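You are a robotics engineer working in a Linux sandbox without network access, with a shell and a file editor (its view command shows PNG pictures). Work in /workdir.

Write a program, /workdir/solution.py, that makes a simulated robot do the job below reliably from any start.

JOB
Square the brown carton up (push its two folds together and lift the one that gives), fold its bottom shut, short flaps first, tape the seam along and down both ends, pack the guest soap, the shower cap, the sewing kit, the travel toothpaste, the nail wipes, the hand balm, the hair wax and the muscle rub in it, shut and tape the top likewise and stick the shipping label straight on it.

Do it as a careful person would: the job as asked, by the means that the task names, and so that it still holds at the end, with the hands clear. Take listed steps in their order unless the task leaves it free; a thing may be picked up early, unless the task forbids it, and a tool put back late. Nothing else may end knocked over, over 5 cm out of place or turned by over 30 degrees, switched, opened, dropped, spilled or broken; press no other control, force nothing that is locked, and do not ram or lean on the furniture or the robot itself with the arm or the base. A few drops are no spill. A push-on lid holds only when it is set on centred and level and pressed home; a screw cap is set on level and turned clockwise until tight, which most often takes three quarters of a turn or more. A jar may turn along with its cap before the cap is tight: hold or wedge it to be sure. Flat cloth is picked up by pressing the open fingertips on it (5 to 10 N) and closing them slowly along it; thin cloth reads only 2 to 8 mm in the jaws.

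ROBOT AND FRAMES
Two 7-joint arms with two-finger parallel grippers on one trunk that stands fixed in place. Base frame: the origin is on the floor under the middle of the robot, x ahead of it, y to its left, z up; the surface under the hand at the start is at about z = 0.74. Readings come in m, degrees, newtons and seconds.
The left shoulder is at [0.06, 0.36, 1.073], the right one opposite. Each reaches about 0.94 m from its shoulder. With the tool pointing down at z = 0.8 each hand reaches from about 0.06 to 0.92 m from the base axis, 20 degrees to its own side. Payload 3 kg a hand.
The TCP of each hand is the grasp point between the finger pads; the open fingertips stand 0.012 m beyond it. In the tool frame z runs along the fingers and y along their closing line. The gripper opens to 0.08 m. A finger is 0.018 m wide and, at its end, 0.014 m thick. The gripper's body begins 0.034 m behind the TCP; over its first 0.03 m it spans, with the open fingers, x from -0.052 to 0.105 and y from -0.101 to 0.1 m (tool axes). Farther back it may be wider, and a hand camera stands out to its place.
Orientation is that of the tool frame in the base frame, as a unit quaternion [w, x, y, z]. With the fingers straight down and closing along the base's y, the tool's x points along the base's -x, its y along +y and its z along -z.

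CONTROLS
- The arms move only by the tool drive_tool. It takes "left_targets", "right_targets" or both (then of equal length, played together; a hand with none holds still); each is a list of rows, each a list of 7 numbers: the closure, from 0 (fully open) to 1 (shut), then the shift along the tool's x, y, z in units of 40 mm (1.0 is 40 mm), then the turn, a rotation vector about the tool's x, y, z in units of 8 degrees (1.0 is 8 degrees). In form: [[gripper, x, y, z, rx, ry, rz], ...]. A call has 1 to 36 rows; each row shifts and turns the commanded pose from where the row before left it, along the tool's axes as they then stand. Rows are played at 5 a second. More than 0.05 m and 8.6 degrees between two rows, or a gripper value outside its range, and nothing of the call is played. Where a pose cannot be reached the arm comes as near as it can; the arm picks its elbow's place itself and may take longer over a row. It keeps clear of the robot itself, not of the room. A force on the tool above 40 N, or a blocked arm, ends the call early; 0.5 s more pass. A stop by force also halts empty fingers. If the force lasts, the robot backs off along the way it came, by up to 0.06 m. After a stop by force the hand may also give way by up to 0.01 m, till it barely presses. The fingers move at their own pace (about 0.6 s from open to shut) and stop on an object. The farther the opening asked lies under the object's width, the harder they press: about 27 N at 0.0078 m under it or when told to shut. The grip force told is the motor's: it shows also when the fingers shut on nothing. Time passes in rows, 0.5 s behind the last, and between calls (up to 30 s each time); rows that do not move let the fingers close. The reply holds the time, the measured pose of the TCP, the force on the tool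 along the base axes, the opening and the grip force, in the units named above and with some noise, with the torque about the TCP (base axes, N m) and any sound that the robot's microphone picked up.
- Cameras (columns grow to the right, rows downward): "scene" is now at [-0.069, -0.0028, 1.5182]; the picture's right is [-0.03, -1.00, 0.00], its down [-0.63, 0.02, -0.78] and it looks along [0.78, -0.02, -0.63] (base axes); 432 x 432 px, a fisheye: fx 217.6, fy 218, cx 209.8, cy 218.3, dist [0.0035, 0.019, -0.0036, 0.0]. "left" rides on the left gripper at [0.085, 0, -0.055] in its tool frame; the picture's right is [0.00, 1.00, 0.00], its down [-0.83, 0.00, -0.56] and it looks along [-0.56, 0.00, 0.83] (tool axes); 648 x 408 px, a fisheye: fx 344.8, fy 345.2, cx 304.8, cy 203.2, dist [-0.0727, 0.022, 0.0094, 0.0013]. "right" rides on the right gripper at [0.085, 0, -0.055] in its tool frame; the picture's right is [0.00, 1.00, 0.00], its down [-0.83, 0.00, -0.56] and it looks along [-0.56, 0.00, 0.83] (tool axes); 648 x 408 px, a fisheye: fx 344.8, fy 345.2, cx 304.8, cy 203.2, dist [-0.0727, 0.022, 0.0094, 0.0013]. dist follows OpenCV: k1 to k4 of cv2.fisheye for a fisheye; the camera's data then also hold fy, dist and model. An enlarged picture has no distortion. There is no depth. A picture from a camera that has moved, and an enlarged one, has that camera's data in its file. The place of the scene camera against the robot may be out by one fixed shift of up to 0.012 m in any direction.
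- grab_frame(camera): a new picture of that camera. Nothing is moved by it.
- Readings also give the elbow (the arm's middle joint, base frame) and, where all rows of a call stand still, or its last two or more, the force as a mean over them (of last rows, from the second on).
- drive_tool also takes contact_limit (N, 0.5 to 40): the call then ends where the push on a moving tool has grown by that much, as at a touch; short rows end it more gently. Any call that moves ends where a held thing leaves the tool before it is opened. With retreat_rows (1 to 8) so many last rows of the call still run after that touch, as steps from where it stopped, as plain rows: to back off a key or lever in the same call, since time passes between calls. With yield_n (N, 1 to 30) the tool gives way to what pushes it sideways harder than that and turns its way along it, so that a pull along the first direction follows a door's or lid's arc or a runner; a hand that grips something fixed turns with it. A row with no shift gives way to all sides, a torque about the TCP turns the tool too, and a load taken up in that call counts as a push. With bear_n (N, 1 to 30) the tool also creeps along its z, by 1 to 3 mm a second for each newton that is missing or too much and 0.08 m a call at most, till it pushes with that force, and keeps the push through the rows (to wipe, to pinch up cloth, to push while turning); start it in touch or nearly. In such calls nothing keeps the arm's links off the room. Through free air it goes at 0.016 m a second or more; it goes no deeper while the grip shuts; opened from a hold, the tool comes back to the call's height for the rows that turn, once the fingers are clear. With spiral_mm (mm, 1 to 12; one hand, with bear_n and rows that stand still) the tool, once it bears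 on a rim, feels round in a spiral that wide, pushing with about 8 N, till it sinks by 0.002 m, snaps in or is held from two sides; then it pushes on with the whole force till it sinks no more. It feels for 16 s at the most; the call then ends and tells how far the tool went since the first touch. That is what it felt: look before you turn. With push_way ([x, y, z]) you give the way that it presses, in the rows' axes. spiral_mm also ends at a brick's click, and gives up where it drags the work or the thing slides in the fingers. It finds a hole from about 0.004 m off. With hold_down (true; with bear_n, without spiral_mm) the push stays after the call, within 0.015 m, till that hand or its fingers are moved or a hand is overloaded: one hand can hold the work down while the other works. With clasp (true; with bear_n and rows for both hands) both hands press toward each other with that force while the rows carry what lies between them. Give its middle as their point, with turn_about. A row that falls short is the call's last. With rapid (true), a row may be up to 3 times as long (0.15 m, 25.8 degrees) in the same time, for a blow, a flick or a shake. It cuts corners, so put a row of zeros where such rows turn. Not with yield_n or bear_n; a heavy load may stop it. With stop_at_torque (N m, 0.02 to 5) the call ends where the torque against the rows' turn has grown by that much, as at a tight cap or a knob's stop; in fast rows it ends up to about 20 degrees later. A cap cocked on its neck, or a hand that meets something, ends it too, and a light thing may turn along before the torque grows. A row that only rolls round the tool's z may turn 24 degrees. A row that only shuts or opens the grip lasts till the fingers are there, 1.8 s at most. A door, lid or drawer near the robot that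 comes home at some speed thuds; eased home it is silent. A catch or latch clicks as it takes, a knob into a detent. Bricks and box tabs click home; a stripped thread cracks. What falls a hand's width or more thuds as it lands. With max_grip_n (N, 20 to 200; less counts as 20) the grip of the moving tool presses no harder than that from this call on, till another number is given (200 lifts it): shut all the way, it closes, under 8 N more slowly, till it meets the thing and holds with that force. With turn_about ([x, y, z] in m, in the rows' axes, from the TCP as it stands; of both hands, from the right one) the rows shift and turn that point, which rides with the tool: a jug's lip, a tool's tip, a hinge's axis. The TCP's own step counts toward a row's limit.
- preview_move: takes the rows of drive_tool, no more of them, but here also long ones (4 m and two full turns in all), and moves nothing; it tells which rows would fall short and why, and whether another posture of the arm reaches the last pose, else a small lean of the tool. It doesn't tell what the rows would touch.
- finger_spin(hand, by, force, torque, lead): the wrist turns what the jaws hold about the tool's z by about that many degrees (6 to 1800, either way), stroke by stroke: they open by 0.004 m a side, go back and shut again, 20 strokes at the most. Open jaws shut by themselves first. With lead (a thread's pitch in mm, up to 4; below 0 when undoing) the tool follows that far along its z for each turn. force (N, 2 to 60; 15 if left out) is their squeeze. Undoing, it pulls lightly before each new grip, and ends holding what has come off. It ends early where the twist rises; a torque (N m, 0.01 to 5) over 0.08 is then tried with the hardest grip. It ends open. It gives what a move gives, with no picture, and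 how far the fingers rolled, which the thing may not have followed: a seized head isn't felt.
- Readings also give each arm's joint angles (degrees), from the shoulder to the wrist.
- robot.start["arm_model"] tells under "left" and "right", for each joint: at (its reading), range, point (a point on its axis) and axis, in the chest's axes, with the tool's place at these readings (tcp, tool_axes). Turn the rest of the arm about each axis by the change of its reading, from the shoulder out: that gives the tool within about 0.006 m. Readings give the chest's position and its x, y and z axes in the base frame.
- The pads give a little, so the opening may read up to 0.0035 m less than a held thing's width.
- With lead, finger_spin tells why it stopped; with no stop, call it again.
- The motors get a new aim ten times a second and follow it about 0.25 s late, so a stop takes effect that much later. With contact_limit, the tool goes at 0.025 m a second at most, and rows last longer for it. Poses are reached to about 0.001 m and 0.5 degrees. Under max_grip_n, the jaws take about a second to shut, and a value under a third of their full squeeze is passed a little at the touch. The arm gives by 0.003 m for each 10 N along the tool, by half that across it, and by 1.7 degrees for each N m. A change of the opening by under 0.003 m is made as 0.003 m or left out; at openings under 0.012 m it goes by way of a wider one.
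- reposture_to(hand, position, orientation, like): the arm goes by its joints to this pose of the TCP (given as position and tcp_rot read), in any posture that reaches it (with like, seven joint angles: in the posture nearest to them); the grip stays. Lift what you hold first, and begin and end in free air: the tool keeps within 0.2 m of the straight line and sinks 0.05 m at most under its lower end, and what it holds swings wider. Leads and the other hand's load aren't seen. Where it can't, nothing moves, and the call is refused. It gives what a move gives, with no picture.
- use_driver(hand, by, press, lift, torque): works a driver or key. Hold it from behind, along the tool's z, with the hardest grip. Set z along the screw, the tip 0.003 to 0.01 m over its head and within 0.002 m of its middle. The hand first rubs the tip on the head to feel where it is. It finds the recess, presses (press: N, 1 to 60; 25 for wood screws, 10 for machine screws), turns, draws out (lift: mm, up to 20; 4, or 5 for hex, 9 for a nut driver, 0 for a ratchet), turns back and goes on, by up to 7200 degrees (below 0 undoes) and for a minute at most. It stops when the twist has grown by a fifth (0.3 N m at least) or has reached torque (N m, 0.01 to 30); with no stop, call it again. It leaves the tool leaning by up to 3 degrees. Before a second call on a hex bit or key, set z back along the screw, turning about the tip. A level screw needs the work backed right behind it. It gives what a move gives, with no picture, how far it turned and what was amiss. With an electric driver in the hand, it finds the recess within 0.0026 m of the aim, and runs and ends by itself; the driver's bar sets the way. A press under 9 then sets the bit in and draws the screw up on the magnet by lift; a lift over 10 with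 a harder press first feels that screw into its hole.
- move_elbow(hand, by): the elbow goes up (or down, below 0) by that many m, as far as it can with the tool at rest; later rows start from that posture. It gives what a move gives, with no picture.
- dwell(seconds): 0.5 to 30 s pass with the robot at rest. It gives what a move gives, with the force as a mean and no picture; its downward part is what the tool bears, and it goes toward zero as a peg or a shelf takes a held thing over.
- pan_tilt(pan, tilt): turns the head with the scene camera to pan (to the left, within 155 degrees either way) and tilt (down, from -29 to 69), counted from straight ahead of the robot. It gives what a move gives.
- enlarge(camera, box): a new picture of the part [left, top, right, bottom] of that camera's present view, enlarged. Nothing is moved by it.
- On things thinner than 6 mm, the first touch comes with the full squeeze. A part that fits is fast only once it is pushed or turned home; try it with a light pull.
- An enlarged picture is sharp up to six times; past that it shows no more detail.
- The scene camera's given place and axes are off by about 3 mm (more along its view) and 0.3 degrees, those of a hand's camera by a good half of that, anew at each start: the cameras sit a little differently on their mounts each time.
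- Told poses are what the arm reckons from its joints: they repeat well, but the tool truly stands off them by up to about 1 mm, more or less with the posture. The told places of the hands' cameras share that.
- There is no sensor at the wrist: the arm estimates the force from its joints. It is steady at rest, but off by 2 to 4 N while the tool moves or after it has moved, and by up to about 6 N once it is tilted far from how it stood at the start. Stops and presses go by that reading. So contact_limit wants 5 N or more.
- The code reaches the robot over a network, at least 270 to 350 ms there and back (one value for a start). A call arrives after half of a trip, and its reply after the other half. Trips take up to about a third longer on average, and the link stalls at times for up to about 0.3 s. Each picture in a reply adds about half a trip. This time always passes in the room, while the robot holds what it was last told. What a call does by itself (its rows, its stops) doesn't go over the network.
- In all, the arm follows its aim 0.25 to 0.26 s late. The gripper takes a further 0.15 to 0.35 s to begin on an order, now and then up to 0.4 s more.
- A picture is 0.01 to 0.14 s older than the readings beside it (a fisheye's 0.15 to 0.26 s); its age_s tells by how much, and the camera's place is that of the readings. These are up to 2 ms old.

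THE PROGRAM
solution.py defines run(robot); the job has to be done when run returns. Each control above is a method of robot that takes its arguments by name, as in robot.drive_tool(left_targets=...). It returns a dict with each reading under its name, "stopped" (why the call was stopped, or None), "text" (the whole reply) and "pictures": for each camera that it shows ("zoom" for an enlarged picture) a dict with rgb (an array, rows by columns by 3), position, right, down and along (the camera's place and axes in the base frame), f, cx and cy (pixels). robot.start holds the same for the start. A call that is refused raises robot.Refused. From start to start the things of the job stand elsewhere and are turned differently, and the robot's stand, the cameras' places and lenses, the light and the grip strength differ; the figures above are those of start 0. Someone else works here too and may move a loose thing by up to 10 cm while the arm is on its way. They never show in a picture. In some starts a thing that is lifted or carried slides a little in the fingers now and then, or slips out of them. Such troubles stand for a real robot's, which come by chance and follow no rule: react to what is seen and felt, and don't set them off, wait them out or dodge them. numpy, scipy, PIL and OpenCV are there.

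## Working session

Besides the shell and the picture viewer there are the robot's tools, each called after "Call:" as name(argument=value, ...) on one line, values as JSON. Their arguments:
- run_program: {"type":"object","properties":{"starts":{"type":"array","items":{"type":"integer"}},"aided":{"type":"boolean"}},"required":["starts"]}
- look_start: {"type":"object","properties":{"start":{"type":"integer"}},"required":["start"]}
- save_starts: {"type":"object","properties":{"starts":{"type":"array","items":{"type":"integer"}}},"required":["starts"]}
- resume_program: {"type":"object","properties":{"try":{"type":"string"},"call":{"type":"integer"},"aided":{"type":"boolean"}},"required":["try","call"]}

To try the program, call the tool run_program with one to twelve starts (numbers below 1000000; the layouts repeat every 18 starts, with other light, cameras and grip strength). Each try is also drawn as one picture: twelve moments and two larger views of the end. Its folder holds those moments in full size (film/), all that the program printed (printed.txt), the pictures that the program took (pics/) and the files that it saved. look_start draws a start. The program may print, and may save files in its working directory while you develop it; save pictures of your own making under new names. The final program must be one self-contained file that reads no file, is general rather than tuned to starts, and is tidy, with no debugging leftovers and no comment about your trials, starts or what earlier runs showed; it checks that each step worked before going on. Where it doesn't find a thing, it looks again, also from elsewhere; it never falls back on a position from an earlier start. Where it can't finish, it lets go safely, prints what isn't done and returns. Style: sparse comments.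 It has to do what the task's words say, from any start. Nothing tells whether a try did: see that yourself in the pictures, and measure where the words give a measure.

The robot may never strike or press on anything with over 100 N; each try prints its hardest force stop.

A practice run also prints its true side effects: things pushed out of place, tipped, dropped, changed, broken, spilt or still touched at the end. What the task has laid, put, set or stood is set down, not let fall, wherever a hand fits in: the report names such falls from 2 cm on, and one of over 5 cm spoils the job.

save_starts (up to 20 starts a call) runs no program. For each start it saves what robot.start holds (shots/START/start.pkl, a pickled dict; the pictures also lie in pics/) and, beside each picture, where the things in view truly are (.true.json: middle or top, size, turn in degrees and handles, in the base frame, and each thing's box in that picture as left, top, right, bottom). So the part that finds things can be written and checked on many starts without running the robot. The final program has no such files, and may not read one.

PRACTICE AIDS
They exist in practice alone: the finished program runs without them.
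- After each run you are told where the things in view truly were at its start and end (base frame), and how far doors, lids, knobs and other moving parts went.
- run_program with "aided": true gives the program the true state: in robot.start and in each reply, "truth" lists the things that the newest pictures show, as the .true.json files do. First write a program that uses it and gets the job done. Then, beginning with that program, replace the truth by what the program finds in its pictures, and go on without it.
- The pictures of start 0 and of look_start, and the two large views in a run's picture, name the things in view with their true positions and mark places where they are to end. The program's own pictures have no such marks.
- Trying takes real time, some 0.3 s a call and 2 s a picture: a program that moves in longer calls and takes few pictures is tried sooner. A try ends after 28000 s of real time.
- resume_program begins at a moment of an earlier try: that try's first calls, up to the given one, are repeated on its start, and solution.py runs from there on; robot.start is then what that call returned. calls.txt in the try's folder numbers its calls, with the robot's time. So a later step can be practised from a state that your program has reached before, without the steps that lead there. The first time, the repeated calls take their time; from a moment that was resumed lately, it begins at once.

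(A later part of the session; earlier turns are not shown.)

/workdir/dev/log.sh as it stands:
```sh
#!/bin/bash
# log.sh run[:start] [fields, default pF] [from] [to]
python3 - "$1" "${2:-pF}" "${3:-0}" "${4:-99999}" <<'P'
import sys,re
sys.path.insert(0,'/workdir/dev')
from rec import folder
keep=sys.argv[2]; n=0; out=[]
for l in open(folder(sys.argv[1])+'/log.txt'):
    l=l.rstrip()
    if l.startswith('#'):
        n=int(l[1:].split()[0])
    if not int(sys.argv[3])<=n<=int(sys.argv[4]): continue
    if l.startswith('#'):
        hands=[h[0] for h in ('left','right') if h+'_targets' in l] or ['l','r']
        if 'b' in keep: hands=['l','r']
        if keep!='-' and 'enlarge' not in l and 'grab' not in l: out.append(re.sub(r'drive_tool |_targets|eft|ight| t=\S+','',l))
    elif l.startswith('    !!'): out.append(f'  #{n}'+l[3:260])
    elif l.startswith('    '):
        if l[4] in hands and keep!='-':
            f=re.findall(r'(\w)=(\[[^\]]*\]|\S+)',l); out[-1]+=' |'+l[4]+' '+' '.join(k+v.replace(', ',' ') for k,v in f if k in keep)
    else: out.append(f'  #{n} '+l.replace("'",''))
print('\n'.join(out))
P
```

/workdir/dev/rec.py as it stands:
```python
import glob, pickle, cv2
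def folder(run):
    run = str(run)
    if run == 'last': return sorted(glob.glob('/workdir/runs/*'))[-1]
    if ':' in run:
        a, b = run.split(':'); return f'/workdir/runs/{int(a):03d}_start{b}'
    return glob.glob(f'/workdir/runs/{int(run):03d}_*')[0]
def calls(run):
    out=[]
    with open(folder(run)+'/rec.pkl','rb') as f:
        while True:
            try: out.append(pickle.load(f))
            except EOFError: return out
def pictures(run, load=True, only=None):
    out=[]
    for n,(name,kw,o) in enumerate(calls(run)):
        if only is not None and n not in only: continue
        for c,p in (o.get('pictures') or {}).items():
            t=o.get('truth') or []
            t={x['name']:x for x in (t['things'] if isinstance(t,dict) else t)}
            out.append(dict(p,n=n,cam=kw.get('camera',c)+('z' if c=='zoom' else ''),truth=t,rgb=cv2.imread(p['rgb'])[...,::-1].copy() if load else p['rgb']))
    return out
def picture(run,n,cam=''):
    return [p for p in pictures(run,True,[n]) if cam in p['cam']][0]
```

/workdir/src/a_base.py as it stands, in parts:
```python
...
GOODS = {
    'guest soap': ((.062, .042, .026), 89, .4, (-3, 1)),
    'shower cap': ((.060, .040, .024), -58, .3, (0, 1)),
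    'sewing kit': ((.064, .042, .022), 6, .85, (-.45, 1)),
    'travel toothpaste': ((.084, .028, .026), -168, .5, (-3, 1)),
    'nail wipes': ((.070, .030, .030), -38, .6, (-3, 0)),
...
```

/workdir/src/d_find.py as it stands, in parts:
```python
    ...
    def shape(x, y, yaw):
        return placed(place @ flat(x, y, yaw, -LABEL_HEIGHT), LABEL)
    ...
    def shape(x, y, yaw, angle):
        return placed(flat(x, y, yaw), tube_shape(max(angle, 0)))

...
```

View /workdir/runs/078_start49/film.png

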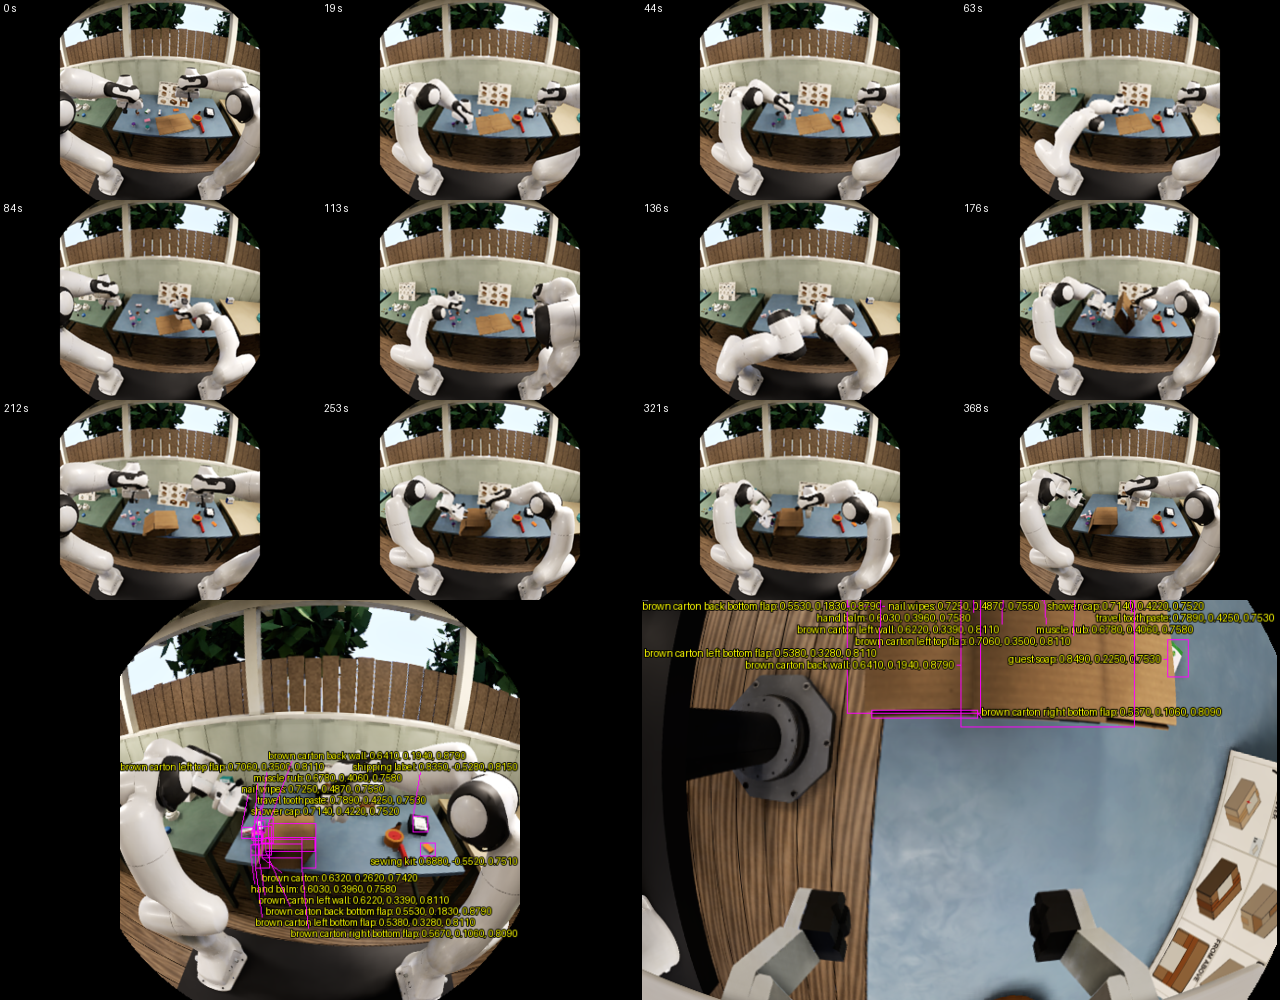

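```bash
cd /workdir/dev; ./log.sh 078:49 pFq 104 117 | cut -c1-260; ./log.sh 078:49 pFq 136 139 | cut -c1-260; echo; python - <<'EOF'
from t2 import *
for run in ('078:49','078:51','078:68','078:66'):
    C=calls(run)
    for n,(k,kw,o) in enumerate(C):
        if k=='drive_tool' and len(kw.get('left_targets',[]))>15 and len(kw.get('right_targets',[]))>15 and o['left_position'][2]<.86 and o['right_position'][2]>.85 and n<160:
            print(run,n,len(kw['left_targets']),o['left_position'],o['left_force'],o['right_force'],o['left_joint angles'],o['left_elbow'])
C=calls('078:49')
for n in range(100,130):
    k,kw,o=C[n]
    if k=='grab_frame':
        t=o.get('truth') or []; t={x['name']:x for x in (t['things'] if isinstance(t,dict) else t)}
        print(n,{k[:14]:(v['centre'][:2],v['yaw']) for k,v in t.items() if k in GOODS or k=='brown carton'})
EOF
```

```text
#104 l=5 r=5 |l p[0.6146 0.2369 0.7612] F[-0.2 1.3 -0.5] q[1.6 35.2 9.6 121.6 43.5 23.0 66.2] |r p[0.6587 -0.0979 0.8607] F[-0.2 1.2 0.6] q[21.9 33.4 1.9 103.5 -1.7 43.1 107.2]
#105 l=17 r=17 |l p[0.621 0.1837 0.9058] F[4.0 1.3 0.6] q[-18.7 25.7 23.7 122.4 76.8 55.0 39.3] |r p[0.6455 -0.0015 0.893] F[0.4 1.1 -0.4] q[11.0 34.5 18.7 102.2 24.1 38.4 90.1]
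#106 l=15 r=15 |l p[0.6156 0.2289 0.7841] F[2.6 0.8 1.4] q[-15.6 38.3 18.4 118.5 71.7 45.5 33.9] |r p[0.6503 -0.0401 0.8951] F[-0.8 1.2 -0.2] q[21.4 32.0 6.4 101.1 6.3 44.6 105.1]
#107 l=2 r=2 |l p[0.6152 0.2579 0.7991] F[3.3 2.2 0.7] q[-17.4 35.6 16.8 119.6 69.1 48.1 35.1] |r p[0.6502 -0.0701 0.9096] F[-0.9 0.7 -1.0] q[17.5 28.7 7.9 104.2 5.7 45.2 103.2]
#108 l=24 r=24 |l p[0.5152 0.2199 1.1198] F[-0.4 0.3 0.7] q[-12.3 -16.1 27.1 126.9 7.6 67.7 11.0] |r p[0.5158 -0.2206 1.1196] F[0.1 1.3 0.2] q[11.8 -14.1 4.8 126.9 1.3 67.3 15.8]
#109 reposture_to hand=l position=[0.51506, 0.21997, 1.1199400000000002] like=[14.8, -15, 0, 126.9, 0, 67.7, 11.0] orientation=[0.00029999895500649483, -5.293958302604552e-23, 0.9999995500030336, 0.0008999968650193558] |l p[0.5154 0.2197 1.1194] F[1.6 -0.8 0.1
  #111 >> tube [0.6288 0.1509] 7.3 (-0.2 3.9 0.3) 36 true [38.3]
  #111 >> == bend_open t=265.7
#112 l=23 r=23 |l p[0.6121 0.2792 0.7922] F[0.5 -1.7 1.6] q[4.4 29.2 3.4 125.5 19.6 24.1 86.7] |r p[0.6613 -0.1058 0.8638] F[-0.2 1.3 1.3] q[18.6 33.1 4.7 103.6 -3.9 43.5 108.0]
#113 l=5 r=5 |l p[0.614 0.2649 0.7627] F[-0.3 0.1 -0.5] q[5.5 33.9 4.0 123.5 20.5 21.1 87.0] |r p[0.6597 -0.0903 0.8346] F[-0.5 1.4 -0.4] q[20.2 36.8 4.4 102.2 -4.2 41.2 109.5]
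#114 l=19 r=19 |l p[0.6237 0.2362 0.9028] F[0.5 1.1 0.9] q[-35.1 27.8 36.1 122.8 64.4 50.7 43.5] |r p[0.6547 -0.0026 0.8913] F[-0.5 1.4 0.2] q[9.2 36.3 20.8 99.8 17.2 39.6 95.2]
  #114 !! stopped in row 18 (left hand): the force on the tool passed its limit at 48 N (the readings are from after the stop); the commanded pose is now the measured one
#115 l=2 r=2 |l p[0.6231 0.2683 0.9178] F[1.9 0.9 0.7] q[-37.5 25.4 34.6 122.8 62.4 54.5 44.6] |r p[0.6552 -0.0335 0.9072] F[-0.1 1.1 -1.0] q[6.4 32.7 20.9 102.9 18.4 40.8 92.8]
  #115 >> TROUBLE in bend_open stopped in row 18 (left hand): the force on the tool passed its limit at 48 N (the readings are from after the stop); the commanded pose is now the measured one
  #115 >> == let_go t=280.1
#116 l=2 r=2 |l p[0.6235 0.2978 0.9278] F[1.3 0.6 0.7] q[-39.4 24.2 32.9 122.1 60.2 58.1 45.3] |r p[0.6546 -0.0336 0.9172] F[0.1 1.3 -0.9] q[6.4 31.7 20.8 102.8 18.4 41.9 93.2]
#117 l=4 r=4 |l p[0.6236 0.2984 1.0199] F[2.5 3.1 0.2] q[-41.0 12.9 33.4 121.8 60.9 66.4 53.1] |r p[0.6555 -0.0339 1.0188] F[0.7 0.7 -0.6] q[6.0 23.4 20.6 99.2 18.6 53.1 96.9]
#136 l=23 r=23 |l p[0.6032 0.3361 0.7883] F[-0.3 1.2 1.4] q[-3.7 30.9 -0.4 122.5 59.5 42.2 42.0] |r p[0.6448 -0.0047 0.9103] F[-0.2 1.0 1.0] q[26.0 33.9 6.2 94.5 -4.0 52.0 116.7]
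#137 l=5 r=5 |l p[0.6056 0.3216 0.7592] F[-0.2 3.9 0.9] q[-3.3 35.2 1.2 120.6 62.1 39.6 40.1] |r p[0.6428 0.0098 0.8811] F[0.6 -0.6 2.1] q[30.3 37.2 2.5 93.3 -2.0 49.6 116.7]
#138 l=18 r=18 |l p[0.612 0.2946 0.9002] F[1.2 1.6 1.2] q[-9.8 22.4 1.8 122.9 70.1 65.0 38.5] |r p[0.6448 0.0528 0.8917] F[0.7 -0.1 -0.1] q[18.5 38.1 15.9 95.5 18.2 39.3 99.9]
  #138 !! stopped in row 17 (left hand): the force on the tool passed its limit at 49 N (the readings are from after the stop); the commanded pose is now the measured one
#139 l=2 r=2 |l p[0.6116 0.3254 0.916] F[2.2 1.7 0.7] q[-11.8 21.1 0.0 122.1 67.3 68.1 39.5] |r p[0.6438 0.0222 0.9069] F[0.2 1.1 -0.2] q[15.7 34.2 16.2 99.6 19.6 40.0 97.3]
  #139 >> TROUBLE in bend_open stopped in row 17 (left hand): the force on the tool passed its limit at 49 N (the readings are from after the stop); the commanded pose is now the measured one
  #139 >> == let_go t=328.6

078:49 85 23 [0.6191, 0.2279, 0.7907] [0.0, 1.7, 1.9] [-0.4, 2.5, 0.6] [6.7, 31.5, 4.8, 121.5, 46.1, 27.8, 65.6] [0.2931, 0.326, 1.2999]
078:49 94 23 [0.616, 0.2439, 0.7921] [2.2, 0.5, -0.6] [0.9, 1.6, 1.6] [7.2, 30.3, 3.9, 123.7, 22.8, 24.5, 86.6] [0.288, 0.3259, 1.304]
078:49 103 23 [0.6125, 0.2514, 0.791] [0.1, 0.0, 0.2] [-1.7, 1.8, -0.5] [1.0, 30.4, 8.4, 123.9, 42.1, 26.0, 67.1] [0.2899, 0.344, 1.3041]
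078:49 112 23 [0.6121, 0.2792, 0.7922] [0.5, -1.7, 1.6] [-0.2, 1.3, 1.3] [4.4, 29.2, 3.4, 125.5, 19.6, 24.1, 86.7] [0.2852, 0.3381, 1.309]
078:49 136 23 [0.6032, 0.3361, 0.7883] [-0.3, 1.2, 1.4] [-0.2, 1.0, 1.0] [-3.7, 30.9, -0.4, 122.5, 59.5, 42.2, 42.0] [0.2929, 0.3761, 1.3019]
078:49 153 23 [0.6104, 0.3601, 0.789] [0.2, 0.9, 1.7] [-1.7, 1.4, 0.1] [-6.5, 31.6, 0.0, 121.0, 56.5, 42.6, 42.5] [0.2939, 0.387, 1.2988]
101 {'brown carton': ([0.63, 0.121], -83.0), 'guest soap': ([0.849, 0.225], 156.0), 'shower cap': ([0.702, 0.371], 120.0), 'sewing kit': ([0.688, -0.552], 30.0), 'travel toothpa': ([0.789, 0.425], 30.0), 'nail wipes': ([0.725, 0.487], -60.0), 'hand balm': ([0.609, 0.327], -157.0), 'hair wax': ([0.786, 0.331], 55.0), 'muscle rub': ([0.676, 0.286], 68.0)}
102 {'brown carton': ([0.63, 0.121], -83.0), 'guest soap': ([0.849, 0.225], 156.0), 'shower cap': ([0.702, 0.371], 120.0), 'sewing kit': ([0.688, -0.552], 30.0), 'travel toothpa': ([0.789, 0.425], 30.0), 'nail wipes': ([0.725, 0.487], -60.0), 'hand balm': ([0.609, 0.327], -157.0), 'hair wax': ([0.786, 0.331], 55.0), 'muscle rub': ([0.676, 0.286], 68.0)}
110 {'brown carton': ([0.629, 0.147], -83.0), 'guest soap': ([0.849, 0.225], 156.0), 'shower cap': ([0.702, 0.371], 120.0), 'sewing kit': ([0.688, -0.552], 30.0), 'travel toothpa': ([0.789, 0.425], 30.0), 'nail wipes': ([0.725, 0.487], -60.0), 'hand balm': ([0.61, 0.329], -158.0), 'hair wax': ([0.786, 0.331], 55.0), 'muscle rub': ([0.677, 0.286], 68.0)}
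111 {'brown carton': ([0.629, 0.147], -83.0), 'guest soap': ([0.849, 0.225], 156.0), 'shower cap': ([0.702, 0.371], 120.0), 'sewing kit': ([0.688, -0.552], 30.0), 'travel toothpa': ([0.789, 0.425], 30.0), 'nail wipes': ([0.725, 0.487], -60.0), 'hand balm': ([0.61, 0.329], -158.0), 'hair wax': ([0.786, 0.331], 55.0), 'muscle rub': ([0.677, 0.286], 68.0)}
120 {'guest soap': ([0.849, 0.225], 156.0), 'shower cap': ([0.702, 0.372], 120.0), 'sewing kit': ([0.688, -0.552], 30.0), 'travel toothpa': ([0.789, 0.425], 30.0), 'nail wipes': ([0.725, 0.487], -60.0), 'hand balm': ([0.608, 0.348], -159.0), 'hair wax': ([0.786, 0.331], 55.0), 'muscle rub': ([0.672, 0.346], 81.0)}
121 {'brown carton': ([0.622, 0.207], -83.0), 'guest soap': ([0.849, 0.225], 156.0), 'shower cap': ([0.702, 0.372], 120.0), 'sewing kit': ([0.688, -0.552], 30.0), 'travel toothpa': ([0.789, 0.425], 30.0), 'nail wipes': ([0.725, 0.487], -60.0), 'hand balm': ([0.608, 0.348], -159.0), 'hair wax': ([0.786, 0.331], 55.0), 'muscle rub': ([0.672, 0.346], 81.0)}
123 {'brown carton': ([0.622, 0.207], -83.0), 'guest soap': ([0.849, 0.225], 156.0), 'shower cap': ([0.702, 0.372], 120.0), 'sewing kit': ([0.688, -0.552], 30.0), 'travel toothpa': ([0.789, 0.425], 30.0), 'nail wipes': ([0.725, 0.487], -60.0), 'hand balm': ([0.608, 0.348], -159.0), 'hair wax': ([0.786, 0.331], 55.0), 'muscle rub': ([0.672, 0.346], 81.0)}
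124 {'brown carton': ([0.622, 0.207], -83.0), 'guest soap': ([0.849, 0.225], 156.0), 'shower cap': ([0.702, 0.372], 120.0), 'sewing kit': ([0.688, -0.552], 30.0), 'travel toothpa': ([0.789, 0.425], 30.0), 'nail wipes': ([0.725, 0.487], -60.0), 'hand balm': ([0.608, 0.348], -159.0), 'hair wax': ([0.786, 0.331], 55.0), 'muscle rub': ([0.672, 0.346], 81.0)}
126 {'brown carton': ([0.622, 0.207], -83.0), 'guest soap': ([0.849, 0.225], 156.0), 'shower cap': ([0.702, 0.372], 120.0), 'sewing kit': ([0.688, -0.552], 30.0), 'travel toothpa': ([0.789, 0.425], 30.0), 'nail wipes': ([0.725, 0.487], -60.0), 'hand balm': ([0.608, 0.348], -159.0), 'hair wax': ([0.786, 0.331], 55.0), 'muscle rub': ([0.672, 0.346], 81.0)}
127 {'brown carton': ([0.622, 0.207], -83.0), 'guest soap': ([0.849, 0.225], 156.0), 'shower cap': ([0.702, 0.372], 120.0), 'sewing kit': ([0.688, -0.552], 30.0), 'travel toothpa': ([0.789, 0.425], 30.0), 'nail wipes': ([0.725, 0.487], -60.0), 'hand balm': ([0.608, 0.348], -159.0), 'hair wax': ([0.786, 0.331], 55.0), 'muscle rub': ([0.672, 0.346], 81.0)}
129 {'brown carton': ([0.622, 0.207], -83.0), 'guest soap': ([0.849, 0.225], 156.0), 'shower cap': ([0.702, 0.372], 120.0), 'sewing kit': ([0.688, -0.552], 30.0), 'travel toothpa': ([0.789, 0.425], 30.0), 'nail wipes': ([0.725, 0.487], -60.0), 'hand balm': ([0.608, 0.348], -159.0), 'hair wax': ([0.786, 0.331], 55.0), 'muscle rub': ([0.672, 0.346], 81.0)}
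```

```bash
cd /workdir/dev; ./log.sh 078:49 pFq 66 103 | cut -c1-230 | grep -v reposture
```

```text
#66 l=5 r=5 |l p[0.6253 0.0206 0.764] F[-3.8 -0.8 19.7] q[77.0 59.8 -45.7 103.2 54.3 30.9 20.2] |r p[0.7291 -0.2092 0.7646] F[-5.3 1.3 14.2] q[53.1 66.6 -51.3 88.0 59.6 55.9 56.1]
#67 l=8 r=8 |l p[0.6146 0.0824 0.7638] F[0.3 -6.2 17.0] q[53.1 42.9 -22.0 116.7 34.1 11.3 5.8] |r p[0.6489 -0.1666 0.7646] F[4.4 -3.6 14.1] q[67.2 60.5 -53.1 104.9 64.0 50.6 71.6]
#68 l=1 r=1 |l p[0.6136 0.0856 0.7798] F[0.4 -1.1 -1.7] q[56.0 41.1 -25.5 117.9 32.0 13.8 7.6] |r p[0.6448 -0.1644 0.7816] F[-0.6 1.9 -0.4] q[68.7 58.3 -54.4 106.4 62.4 51.3 72.2]
#69 l=21 r=21 |l p[0.5153 0.2198 1.1198] F[0.8 0.3 0.2] q[73.9 -23.6 -50.6 126.4 -19.1 70.1 32.1] |r p[0.5147 -0.2206 1.1198] F[-0.2 1.7 0.0] q[131.5 29.0 -123.0 126.0 25.0 72.3 -3.1]
  #73 >> tube [0.6456 0.0344] 0.9 none 0 true [2.0]
  #73 >> == bend_open t=156.7
#74 l=17 r=17 |l p[0.6433 0.1635 0.7788] F[1.0 -1.2 1.8] q[24.6 37.7 -6.5 112.2 27.7 29.6 86.4] |r p[0.6492 -0.239 0.7798] F[-0.8 0.3 0.4] q[13.4 36.6 -0.8 112.6 -13.3 33.4 113.1]
#75 l=6 r=6 |l p[0.644 0.1639 0.7543] F[-0.6 -0.6 1.5] q[23.7 41.0 -5.5 110.9 28.7 27.6 85.2] |r p[0.6506 -0.239 0.7555] F[-0.6 0.5 0.5] q[20.3 40.2 -7.6 111.6 -5.6 30.6 108.3]
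#76 l=5 r=5 |l p[0.6457 0.156 0.7538] F[0.4 26.9 -0.5] q[25.4 41.6 -6.5 109.8 27.6 28.2 87.3] |r p[0.6501 -0.2317 0.7539] F[0.4 -26.2 0.6] q[26.0 41.2 -12.4 111.1 -0.2 30.8 105.9]
#77 l=19 r=19 |l p[0.6441 0.1584 0.7553] F[0.4 2.9 -0.5] q[24.4 41.0 -5.7 110.5 28.5 28.0 86.1] |r p[0.6493 -0.2066 0.8341] F[-1.4 -4.1 -0.1] q[23.4 30.6 -8.7 113.7 4.9 36.6 100.9]
#78 l=20 r=20 |l p[0.6446 0.0954 0.905] F[3.7 4.7 0.2] q[-8.8 32.4 23.3 112.1 73.7 53.1 44.7] |r p[0.6478 -0.092 0.8938] F[-0.1 -1.6 -0.8] q[12.5 27.5 8.8 111.0 35.7 38.2 81.3]
#79 l=15 r=15 |l p[0.6444 0.1392 0.784] F[0.2 2.1 1.1] q[-6.0 43.7 18.1 108.5 68.5 45.1 39.8] |r p[0.6481 -0.1306 0.8953] F[0.8 0.6 -0.2] q[22.8 25.8 -2.9 111.1 13.5 41.2 99.4]
#80 l=2 r=2 |l p[0.6441 0.1694 0.7986] F[1.0 2.1 0.6] q[-8.2 40.9 16.9 110.5 66.8 47.9 40.0] |r p[0.6476 -0.1596 0.9101] F[1.0 2.0 -0.2] q[20.9 23.0 -3.6 113.0 13.6 42.4 96.7]
#81 l=24 r=24 |l p[0.5154 0.2203 1.1187] F[0.3 -1.6 -0.6] q[-4.1 -15.2 19.5 127.2 5.4 67.1 12.7] |r p[0.514 -0.2199 1.1193] F[0.3 2.2 0.4] q[21.7 -14.4 -4.2 127.3 -1.1 67.2 17.9]
  #84 >> tube [0.6334 0.0996] 6.4 (-0.6 2.6 0.4) 51 true [52.2]
  #84 >> == bend_open t=188.4
#85 l=23 r=23 |l p[0.6191 0.2279 0.7907] F[0.0 1.7 1.9] q[6.7 31.5 4.8 121.5 46.1 27.8 65.6] |r p[0.6601 -0.1366 0.8929] F[-0.4 2.5 0.6] q[23.2 28.2 -3.0 106.9 1.8 44.8 102.8]
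#86 l=6 r=6 |l p[0.6212 0.2123 0.7614] F[-0.6 1.6 0.6] q[7.3 36.2 6.1 119.0 47.7 25.1 64.7] |r p[0.6582 -0.1213 0.863] F[-0.5 1.2 -0.3] q[24.4 31.7 -2.8 106.0 1.9 42.1 104.1]
#87 l=17 r=17 |l p[0.6271 0.1591 0.9057] F[1.3 0.8 1.3] q[-11.0 26.2 18.5 120.1 78.5 55.7 40.5] |r p[0.6475 -0.0255 0.8933] F[-0.1 0.3 0.3] q[13.1 32.4 14.1 104.4 29.4 39.0 86.2]
#88 l=15 r=15 |l p[0.6218 0.2036 0.7845] F[2.3 1.2 3.1] q[-8.7 38.4 14.1 116.6 74.4 46.6 34.3] |r p[0.6521 -0.0634 0.8952] F[0.6 1.0 -1.0] q[23.5 30.4 2.0 103.4 9.7 44.0 102.0]
#89 l=2 r=2 |l p[0.6216 0.2336 0.8] F[2.3 2.0 1.2] q[-10.7 35.8 12.5 117.8 71.8 49.6 35.3] |r p[0.652 -0.0936 0.9104] F[-0.4 1.3 -0.3] q[21.4 27.1 1.5 106.3 10.2 44.8 99.4]
#90 l=24 r=24 |l p[0.5151 0.2199 1.1202] F[0.2 -2.1 0.5] q[-3.6 -15.1 19.1 126.9 5.4 67.5 12.8] |r p[0.5147 -0.2203 1.1195] F[0.8 1.4 0.4] q[18.0 -14.3 -0.8 127.1 -0.3 67.2 17.2]
  #93 >> tube [0.6319 0.1155] 6.9 (-0.1 2.5 -0.1) 40 true [41.3]
  #93 >> == bend_open t=213.8
#94 l=23 r=23 |l p[0.616 0.2439 0.7921] F[2.2 0.5 -0.6] q[7.2 30.3 3.9 123.7 22.8 24.5 86.6] |r p[0.6624 -0.1356 0.8731] F[0.9 1.6 1.6] q[20.7 30.5 -0.3 106.2 0.0 43.4 103.4]
#95 l=6 r=6 |l p[0.6179 0.2291 0.7626] F[0.2 2.2 2.5] q[8.3 35.0 4.5 121.4 23.6 21.7 86.9] |r p[0.6607 -0.1214 0.8423] F[-0.8 0.2 0.1] q[22.0 34.3 -0.3 105.1 0.0 40.7 104.7]
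#96 l=18 r=18 |l p[0.6251 0.1762 0.9053] F[0.4 1.7 2.5] q[-30.7 30.0 37.9 121.7 71.1 48.7 41.6] |r p[0.6478 -0.0103 0.8937] F[1.4 0.2 0.4] q[12.0 33.8 16.7 102.7 26.5 38.9 88.5]
#97 l=15 r=15 |l p[0.6194 0.2204 0.7837] F[1.3 3.1 0.3] q[-26.3 42.1 30.9 118.4 63.8 38.4 37.3] |r p[0.6521 -0.0479 0.8956] F[-1.3 1.7 0.1] q[22.6 31.5 4.3 101.6 7.5 44.7 104.3]
#98 l=2 r=2 |l p[0.6195 0.2505 0.7987] F[1.5 1.1 -1.6] q[-28.6 39.2 29.5 119.4 61.7 41.9 38.2] |r p[0.6522 -0.0778 0.911] F[-0.2 1.9 -0.9] q[20.5 28.1 3.9 104.5 8.2 45.4 101.6]
#99 l=24 r=24 |l p[0.515 0.22 1.1191] F[-0.9 -1.0 0.8] q[-25.7 -18.9 39.0 127.0 12.5 68.1 7.3] |r p[0.5154 -0.2205 1.1205] F[-0.4 1.1 0.4] q[15.7 -14.2 1.2 126.9 0.4 67.4 16.9]
  #102 >> tube [0.6291 0.1236] 7.4 (-0.9 2.6 0.4) 50 true [51.3]
  #102 >> == bend_open t=239.8
#103 l=23 r=23 |l p[0.6125 0.2514 0.791] F[0.1 0.0 0.2] q[1.0 30.4 8.4 123.9 42.1 26.0 67.1] |r p[0.6597 -0.1129 0.8904] F[-1.7 1.8 -0.5] q[20.6 29.7 2.0 104.7 -1.5 45.6 105.8]
```

```bash
cd /workdir/dev; for r in 078:51 078:68 078:66 077:63 077:46 077:47 076:42 076:44 074:37 074:38 074:39 074:41; do echo "$r $(./log.sh $r p 0 200 | grep '>> tube' | cut -c3-80 | tr '\n' ';')"; done; python show.py 078:49 3 500 72 73 83 84 92 93
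```

```text
078:51 #49 >> tube [ 0.7059 -0.0666] 0.7 (0.9 -1.6 0.7) 0 true [];#80 >> tube [0.6412 0.035 ] -0.3 none 1 true [2.0];#91 >> tube [0.645  0.0268] 0.2 (1.0 -0.2 0.2) 76 true [76.9];
078:68 #58 >> tube [0.6462 0.035 ] -0.3 none 0 true [2.0];#106 >> tube [0.6497 0.028 ] 0.2 (-0.3 0.0 0.2) 74 true [76.3];
078:66 #72 >> tube [0.645  0.0347] 0.5 none 0 true [2.0];#83 >> tube [0.6475 0.0265] 0.1 (-0.5 1.5 0.1) 75 true [76.4];
077:63 #32 >> tube [ 0.66 -0.1 ] 2.5 (-2.0 -3.0 0.5) 0 true [2.0];#73 >> tube [0.6706 0.0369] -0.3 none 0 true [2.0];#102 >> tube [0.6706 0.0366] -0.1 none 0 true [2.0];#124 >> tube [0.6744 0.0268] 0.1 (1.4 -2.2 0.1) 76 true [77.1];
077:46 #92 >> tube [0.6466 0.0359] 0.4 none 0 true [2.0];#103 >> tube [0.6475 0.0255] 0.2 (1.5 0.5 0.2) 76 true [76.5];
077:47 #59 >> tube [0.6706 0.0566] 1.1 none 1 true [2.0];#70 >> tube [0.6675 0.048 ] 1.4 (-0.5 1.0 0.4) 76 true [76.6];
076:42 #26 >> tube [ 0.7012 -0.0175] 0.6 none 0 true [];#90 >> tube [0.645  0.0366] 0.6 none 0 true [2.0];#101 >> tube [0.6475 0.0243] 0.2 (-2.5 -0.7 0.2) 75 true [76.0];
076:44 #59 >> tube [0.6466 0.0559] 0.5 none 0 true [2.0];#90 >> tube [0.6472 0.0496] 0.2 (2.2 0.6 0.2) 76 true [76.8];
074:37 #91 >> tube [0.645 0.035] 0.6 none 0 true [2.0];#122 >> tube [0.645 0.024] 0.4 (1.0 1.0 -0.6) 76 true [76.9];
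074:38 #60 >> tube [0.6481 0.0334] 0.2 none 0 true [2.0];#71 >> tube [0.6456 0.0227] 0.0 (2.6 -0.3 0.0) 77 true [76.9];
074:39 #58 >> tube [0.6469 0.0337] 0.4 none 0 true [2.0];#88 >> tube [0.6456 0.0249] 0.4 (1.6 -0.1 0.4) 76 true [76.7];
074:41 #42 >> tube [ 0.6644 -0.0278] -3.2 (-1.6 -2.8 0.8) 0 true [];#94 >> tube [0.6437 0.0362] 0.8 none 0 true [2.0];#105 >> tube [0.6509 0.0274] 0.7 (-0.1 -0.6 0.7) 75 true [76.2];
6
```

```bash
cd /workdir/dev; for r in 078:51 078:68 078:66; do n=$(./log.sh $r p 0 200 | grep -m1 '== bend_open' | sed 's/ *#\([0-9]*\).*/\1/'); echo $r; ./log.sh $r pFMq $((n+3)) $((n+6)) | cut -c1-250; done; ./log.sh 078:49 pFMq 76 79 | cut -c1-250
```

```text
078:51
#83 l=5 r=5 |l p[0.6439 0.1567 0.7543] F[-1.2 30.2 2.0] M[0.07 -0.16 -0.35] q[24.4 41.3 -5.5 110.2 26.9 28.2 86.3] |r p[0.64 -0.2316 0.7554] F[-0.2 -31.7 3.5] M[-0.02 0.01 0.56] q[28.2 40.2 -14.2 113.3 2.0 30.1 105.8]
#84 l=19 r=19 |l p[0.6419 0.1591 0.7552] F[-1.1 6.1 -2.8] M[-0.08 -0.17 0.01] q[23.6 40.8 -4.9 111.0 27.7 27.8 85.4] |r p[0.6396 -0.2065 0.835] F[-0.1 -10.4 -1.5] M[0.28 0.34 0.19] q[25.9 29.4 -10.8 116.0 6.6 35.6 101.2]
#85 l=20 r=20 |l p[0.6425 0.0965 0.9059] F[-3.1 4.2 -0.7] M[0.2 -0.16 -0.01] q[-9.6 32.5 23.8 112.0 72.4 53.8 44.7] |r p[0.6407 -0.0915 0.8937] F[-1.1 -7.9 -2.3] M[0.51 -0.14 -0.01] q[15.1 26.3 6.5 112.9 38.3 37.2 80.6]
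#86 l=15 r=15 |l p[0.6421 0.1401 0.784] F[-1.5 1.2 -0.6] M[0.07 -0.1 -0.1] q[-6.5 43.7 18.4 108.5 66.8 45.7 40.3] |r p[0.64 -0.1301 0.895] F[2.0 -2.5 -1.6] M[0.22 0.32 0.14] q[25.3 24.9 -5.2 112.6 14.9 40.8 99.8]
078:68
#98 l=5 r=5 |l p[0.6489 0.1572 0.7536] F[-1.7 28.6 -0.5] M[0.18 -0.09 -0.22] q[58.2 54.2 -42.9 105.3 65.1 46.1 66.7] |r p[0.6457 -0.2308 0.7539] F[-2.4 -29.5 2.3] M[0.1 -0.41 0.41] q[28.5 41.0 -14.6 111.9 3.0 30.8 105.0]
#99 l=19 r=19 |l p[0.6473 0.1596 0.7552] F[-2.3 4.0 -2.6] M[-0.03 -0.13 -0.11] q[57.4 53.2 -42.3 105.9 66.0 46.2 65.4] |r p[0.6452 -0.2062 0.8336] F[0.2 -6.2 0.3] M[0.08 -0.03 -0.01] q[26.2 30.5 -11.4 114.5 7.3 36.4 100.6]
#100 l=20 r=20 |l p[0.6466 0.0964 0.9056] F[-4.7 2.6 -1.2] M[-0.13 -0.12 0.6] q[37.8 35.0 -30.7 110.3 92.7 76.5 42.6] |r p[0.6458 -0.0915 0.8932] F[-2.3 -3.1 -1.9] M[0.0 -0.25 -0.25] q[15.6 27.1 5.7 111.5 38.0 38.0 81.1]
#101 l=15 r=15 |l p[0.6474 0.14 0.7837] F[-3.2 2.1 -1.3] M[-0.2 0.02 0.42] q[36.4 48.1 -30.8 106.3 93.3 72.0 36.5] |r p[0.6458 -0.1292 0.8949] F[-1.9 -1.8 -1.3] M[0.11 -0.14 -0.1] q[25.7 25.6 -5.7 111.5 15.5 41.0 99.3]
078:66
#75 l=5 r=5 |l p[0.6458 0.1562 0.7542] F[-1.8 29.9 3.5] M[-0.05 0.32 -0.64] q[9.2 41.6 9.0 110.9 6.9 25.6 99.9] |r p[0.6486 -0.2316 0.7552] F[0.7 -29.7 3.6] M[0.24 -0.21 0.05] q[26.6 40.9 -12.9 111.6 0.4 30.7 106.2]
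#76 l=19 r=19 |l p[0.6441 0.1596 0.7551] F[-1.1 5.3 -2.2] M[-0.07 0.08 -0.2] q[8.5 41.2 9.5 111.7 7.6 25.0 99.1] |r p[0.6471 -0.2064 0.8343] F[0.5 -6.6 2.0] M[0.19 -0.08 -0.16] q[24.0 30.4 -9.2 114.2 5.4 36.3 101.5]
#77 l=20 r=20 |l p[0.6451 0.096 0.9056] F[-0.4 4.5 -2.0] M[-0.28 0.23 0.22] q[-38.7 49.2 58.1 114.4 44.7 34.8 57.7] |r p[0.6462 -0.0913 0.8928] F[-1.5 -2.2 0.7] M[-0.03 -0.05 -0.08] q[13.1 27.4 8.3 111.4 36.5 37.9 81.4]
#78 l=15 r=15 |l p[0.6448 0.14 0.7837] F[1.4 2.0 -3.0] M[-0.31 0.33 -0.05] q[-31.0 55.2 45.5 111.3 38.9 29.6 54.6] |r p[0.6463 -0.1288 0.8945] F[-0.5 -1.7 0.9] M[0.29 0.04 -0.11] q[23.5 25.7 -3.4 111.4 13.8 41.0 99.8]
#76 l=5 r=5 |l p[0.6457 0.156 0.7538] F[0.4 26.9 -0.5] M[0.05 -0.02 -0.45] q[25.4 41.6 -6.5 109.8 27.6 28.2 87.3] |r p[0.6501 -0.2317 0.7539] F[0.4 -26.2 0.6] M[0.07 0.24 0.18] q[26.0 41.2 -12.4 111.1 -0.2 30.8 105.9]
#77 l=19 r=19 |l p[0.6441 0.1584 0.7553] F[0.4 2.9 -0.5] M[0.19 0.03 0.01] q[24.4 41.0 -5.7 110.5 28.5 28.0 86.1] |r p[0.6493 -0.2066 0.8341] F[-1.4 -4.1 -0.1] M[0.24 0.11 -0.16] q[23.4 30.6 -8.7 113.7 4.9 36.6 100.9]
#78 l=20 r=20 |l p[0.6446 0.0954 0.905] F[3.7 4.7 0.2] M[-0.25 0.09 0.01] q[-8.8 32.4 23.3 112.1 73.7 53.1 44.7] |r p[0.6478 -0.092 0.8938] F[-0.1 -1.6 -0.8] M[0.42 0.41 -0.2] q[12.5 27.5 8.8 111.0 35.7 38.2 81.3]
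#79 l=15 r=15 |l p[0.6444 0.1392 0.784] F[0.2 2.1 1.1] M[-0.23 0.08 0.3] q[-6.0 43.7 18.1 108.5 68.5 45.1 39.8] |r p[0.6481 -0.1306 0.8953] F[0.8 0.6 -0.2] M[0.01 0.35 -0.07] q[22.8 25.8 -2.9 111.1 13.5 41.2 99.4]
```

View /tmp/a.png

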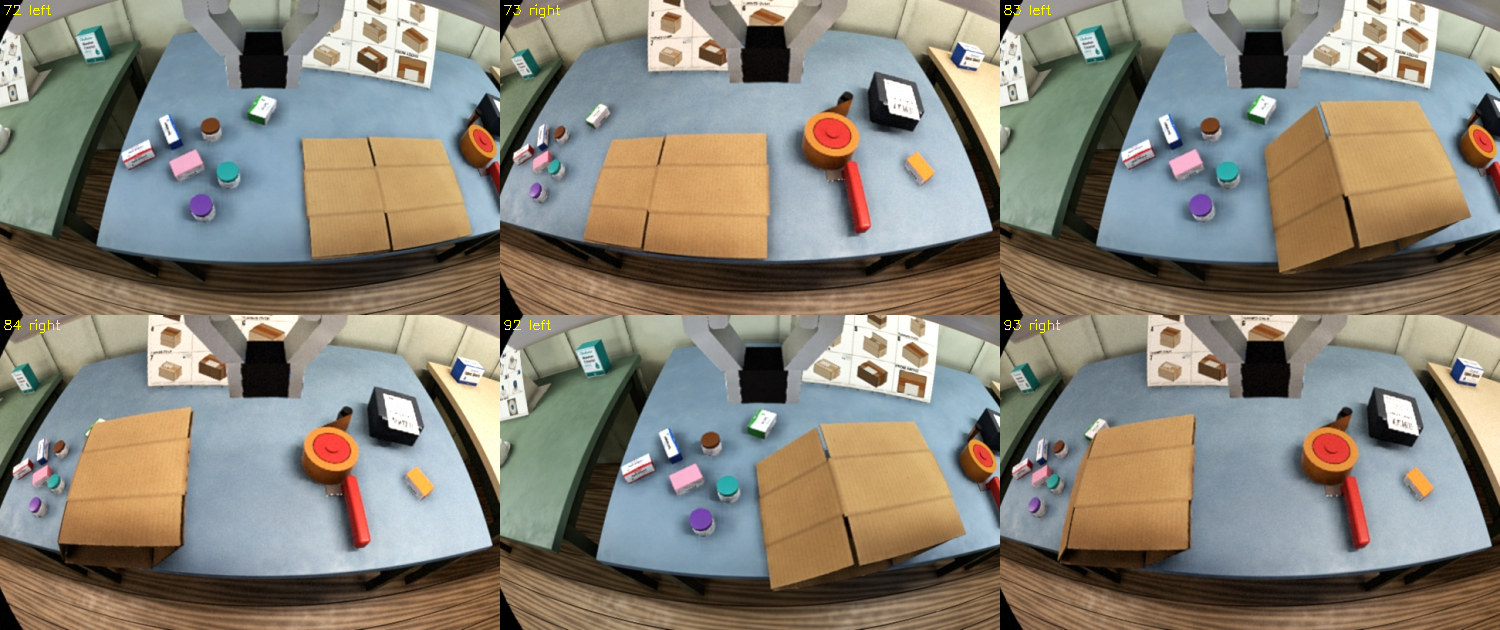

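```bash
cd /workdir/dev; ls ../runs/078_start49/film; sed -n '74,82p' ../runs/078_start49/calls.txt | cut -c1-150; cat exp.sh; ls x*.py | tail -3; cat $(ls -t x*.py | head -1) | head -50; cat trace.py | head -70
```

```text
00_0s.png
01_19s.png
02_44s.png
03_63s.png
04_84s.png
05_113s.png
06_136s.png
07_176s.png
08_212s.png
09_253s.png
10_321s.png
11_368s.png
74 162.6 s drive_tool
75 164.6 s drive_tool
76 166.5 s drive_tool
77 171.1 s drive_tool
78 175.9 s drive_tool
79 179.9 s drive_tool
80 181.2 s drive_tool
81 186.9 s drive_tool
82 188.4 s reposture_to
#!/bin/bash
# exp.sh file : solution = src + Spy + an experiment that defines exp(r)
cd /workdir; cat src/*.py dev/dbg.py dev/$1 > solution.py
cat >> solution.py <<'P'

def run(robot):
    import traceback
    r = Spy(robot)
    try: exp(r)
    except Exception: r.say('CRASH', traceback.format_exc()[-900:])
P
python3 -m py_compile solution.py
x7.py
x8.py
x9.py
def exp(r):
    a=Arms(r); a.opening.update(left=.058,right=0)
    C=flat(.642,.0048,-1.1,TABLE+TOP); near=-END-ROLLER_RADIUS; top=TOP+ROLLER_RADIUS
    a.aim['right']=shift(0,0,-.0035)@a.aim['right']
    roller=inverse(a.aim['right'])@C@rolling(.005-END,top-.005,10,2.5/7); roller[:3,:3]=ROLLER[:3,:3]
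    r.say('roller corr',np.round((roller-ROLLER)[:3,3]*1e3,1))
    y=0
    def roll(*pts,**k): a.go(right=[C@shift(0,y,0)@rolling(*p,2.5*p[2]/70)@inverse(roller) for p in pts],**k)
    def look(tag):
        o=r.grab_frame(camera='right'); g=r.fresh.get('red tape gun'); w=r.fresh.get('brown carton left wall'); c=r.fresh.get('brown carton')
        N=a.pose('right')@inverse(GUN_GRIP)
        r.say(tag,g and {k:g[k] for k in g if k in('centre','yaw','tilt','foot_top_z')},'nominal',np.round(apply(N,(0,0,.029)),4),round(yaw_of(N),1),'wall',w and (w['centre'],w['now']),c and c['yaw'])
    look(0)
    roll((-.006 - END, top + .002, 30), (near - .004, TOP + .004, 60), (near - .005, TOP - .006, 70),(near - .005, TOP - .013, 70),speed=.03,spin=20,rest=1); look('free')
    for y in (0,.009,.018,.027):
        roll((near-.005,TOP-.013,70),speed=.05); roll((near+.007,TOP-.013,70),speed=.02,rest=1); look(y)
        roll((near+.007,TOP-.026,70),speed=.02); look('lower'); roll((near-.005,TOP-.026,70),speed=.03)
import traceback
_Job, _run, _explains = Job, run, Evidence.explains
STOP_AFTER = None
def _e(P, t, dy=0, per=360):
    if P is None or t is None: return 'none'
    c = t.get('centre') or t['top']
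    return f"({(P[0,3]-c[0])*1e3:.1f} {(P[1,3]-c[1])*1e3:.1f} {wrap(yaw_of(P)-t['yaw']-dy,per):.1f})"
class Stop(BaseException): pass
def _wrap(name, after=None):
    f = getattr(_Job, name)
    def g(s, *a, **k):
        r = s.arms.robot
        if after is None: r.say('==', name, *[x.name for x in a if hasattr(x, 'name')], f't={r.t}')
        try: out = f(s, *a, **k)
        except Trouble as e:
            if not getattr(e, 'told', 0): r.say('TROUBLE in', name, e); e.told = 1
            raise
        if after: after(s, r, *a)
        if name == STOP_AFTER: raise Stop
        return out
    g.__name__ = name; g.__doc__ = f.__doc__; setattr(_Job, name, g)
def _goods(s, r, *a): r.say('goods', ' '.join(g.name[-4:] + _e(g.pose, r.truth.get(g.name), 0, .01 if g.round else 180) for g in s.goods))
def _survey(s, r): r.say('survey gun', _e(s.gun, r.truth.get('red tape gun')), 'label', _e(s.label, r.truth.get('shipping label'), 90), 'flat', _e(s.tube, r.truth.get('brown carton'), 90), round(s.angle), 'spot', s.spot[:2, 3])
def _tube(s, r): r.say('tube', s.tube[:2, 3], round(yaw_of(s.tube), 1), _e(s.tube, r.fresh.get('brown carton'), 90), round(s.angle), 'true', [v['now'] for k, v in r.fresh.items() if k.endswith(('left wall', 'right wall'))])
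def _carton(s, r, *a):
    t = r.truth.get('brown carton'); e = ''
    if t:
        b = r.truth.get('brown carton back wall'); c = (np.array(t['centre']) + b['centre']) / 2 if b else t['centre']
        e = _e(s.carton, dict(centre=list(c), yaw=t['yaw']), 0, 180) + f" z={c[2]:.3f}"
    end = 'top' if s.height == TOP else 'bottom'
    r.say('carton', s.carton[:2, 3], round(yaw_of(s.carton), 1), e, s.flaps.round(), 'true', {k.split()[2][0]: round(v['now']) for k, v in r.fresh.items() if k.endswith(end + ' flap')})
def _approach(s, r, g, h, p, o): r.say('at', g.name, h, 'lean', round(np.degrees(np.arccos(min(1, -p[2, 2])))), _e(g.pose, r.truth.get(g.name), 0, .01 if g.round else 180))
def _gun(s, r): r.say('gun', _e(s.gun, r.fresh.get('red tape gun')))
for _n, _a in dict(see_goods=_goods, survey=_survey, look_at_tube=_tube, look_at_carton=_carton, approach=_approach, take_gun=_gun).items(): _wrap(_n, _a)
for _n in 'let_go look_again make_room slide_flat bend_open stand_up fold_short_bottom straighten fold_long_bottom shut_bottom turn_over splay pack put_in push_carton recentre put_gun_back fold_short_top shut_top tape stick_label'.split(): _wrap(_n)
def run(robot):
    r = Spy(robot)
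    def explains(s, parts):
        ok = _explains(s, parts)
        dbg = s.agreement(parts), s.covered(parts) / (sum(l[l > 0].sum() for l in s.layers) + 20)
        if min(dbg) < .7: r.say('explains', np.round(dbg, 2), ok)
        return ok
    Evidence.explains = explains
    try: _run(r)
    except Stop: pass
    except Exception: r.say('CRASH', traceback.format_exc()[-700:])
    r.say('END t=', r.t)
```

```bash
cd /workdir/dev; python - <<'EOF'
import cv2,numpy as np
im=cv2.imread('../runs/078_start49/film/07_176s.png'); print(im.shape)
h,w=im.shape[:2]; c=im[int(h*.38):int(h*.75),int(w*.3):int(w*.75)]
cv2.imwrite('/tmp/a.png',cv2.resize(c,None,fx=900/c.shape[1],fy=900/c.shape[1],interpolation=cv2.INTER_CUBIC))
EOF
cat dbg.py | head -60; cat build.sh
```

```text
(400, 640, 3)
import pickle, time, os, sys, glob, shutil
np.set_printoptions(precision=4, suppress=True, linewidth=200)
REPLAY = None
class Spy:
    """development wrapper: logs every call, keeps the truth, replays an earlier try's replies"""
    def __init__(s, robot):
        s._r = robot; s.start = robot.start; s.Refused = robot.Refused; s.n = 0; s.truth = {}; s.fresh = {}; s.log = open('log.txt', 'w'); s.t0 = time.time(); s.t = 0
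        s.old, s.upto = (glob.glob(f'/workdir/runs/{REPLAY[0]}*')[0], REPLAY[1]) if REPLAY else (None, 0)
        os.makedirs('p', exist_ok=True); s.rec = open('rec.pkl', 'wb'); s.past = []
        if s.old:
            with open(s.old + '/rec.pkl', 'rb') as f:
                s.past = [pickle.load(f) for _ in range(s.upto + 1)]
            s.start = s._full(s.past[0][2])
        s._keep('start', {}, s.start, s.past[0][2] if s.old else None); s._take(s.start)
    def _full(s, o):
        o = dict(o)
        if o.get('pictures'):
            o['pictures'] = {c: dict(p, rgb=cv2.imread(glob.glob(p['rgb'])[0])[..., ::-1].copy()) for c, p in o['pictures'].items()}
        return o
    def _keep(s, name, kw, o, thin=None):
        if thin is None:
            thin = dict(o)
            if o.get('pictures'):
                thin['pictures'] = {}
                for c, p in o['pictures'].items():
                    cv2.imwrite(f'p/{s.n:03d}_{c}.png', p['rgb'][..., ::-1], [cv2.IMWRITE_PNG_COMPRESSION, 1])
                    thin['pictures'][c] = dict(p, rgb=s._home() + f'/p/{s.n:03d}_{c}.png')
        pickle.dump((name, kw, thin), s.rec); s.rec.flush()
    def _home(s):
        return os.getcwd()
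    def _take(s, o):
        t = o.get('truth')
        if t:
            s.fresh = {x['name']: x for x in (t['things'] if isinstance(t, dict) else t)}
            s.truth.update(s.fresh)
    def __getattr__(s, name):
        f = getattr(s._r, name)
        def call(**kw):
            s.n += 1
            if s.n <= s.upto:
                name0, kw0, thin = s.past[s.n]; o = s._full(thin)
                if name0 != name: raise RuntimeError(f'replay mismatch at {s.n}: {name0} vs {name}')
                if repr(kw0) != repr(kw): s.say('REPLAY DIFFERS at', s.n)
                s._keep(name0, kw0, o, thin)
            else:
                o = f(**kw); s._keep(name, kw, o)
            if o.get('pictures'): s._take(o)
            s.t = o.get('t', s.t)
            line = f"#{s.n} t={s.t} {name} " + ' '.join(f"{k}={len(v) if 'targets' in k else v}" for k, v in kw.items())
            if 'left_position' in o:
                for h in ('left', 'right'):
                    w_, x_, y_, z_ = o[h+'_tcp_rot']; Z = Rotation.from_quat([x_, y_, z_, w_]).as_matrix()[:, 2]
                    line += f"\n    {h[0]} p={o[h+'_position']} z={np.round(Z,2).tolist()} F={o[h+'_force']} M={o[h+'_ft_torque']} w={o[h+'_width']} g={o[h+'_gripper_force']} q={o[h+'_joint angles']}"
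                known = ('stops so far', 't:', 'left_', 'right_', 'chest', 'head', 'left joints', 'right joints')
                extra = [l for l in o['text'].split('\n') if not l.startswith(known)]
                if extra or o['stopped']: line += f"\n    !! " + ' | '.join(extra)
            s.log.write(line + '\n'); s.log.flush()
            return o
        return call
    def say(s, *a):
#!/bin/bash
# build.sh [final | stop_after_method|- [run call]]
cd /workdir
if [ "$1" = final ]; then cat src/*.py > solution.py; else
cat src/*.py dev/dbg.py dev/trace.py > solution.py
if [ -n "$1" ] && [ "$1" != - ]; then sed -i "s/^STOP_AFTER = None/STOP_AFTER = '$1'/" solution.py; fi
if [ -n "$2" ]; then sed -i "s/^REPLAY = None/REPLAY = ('$2', $3)/" solution.py; fi; fi
python3 -m py_compile solution.py
```

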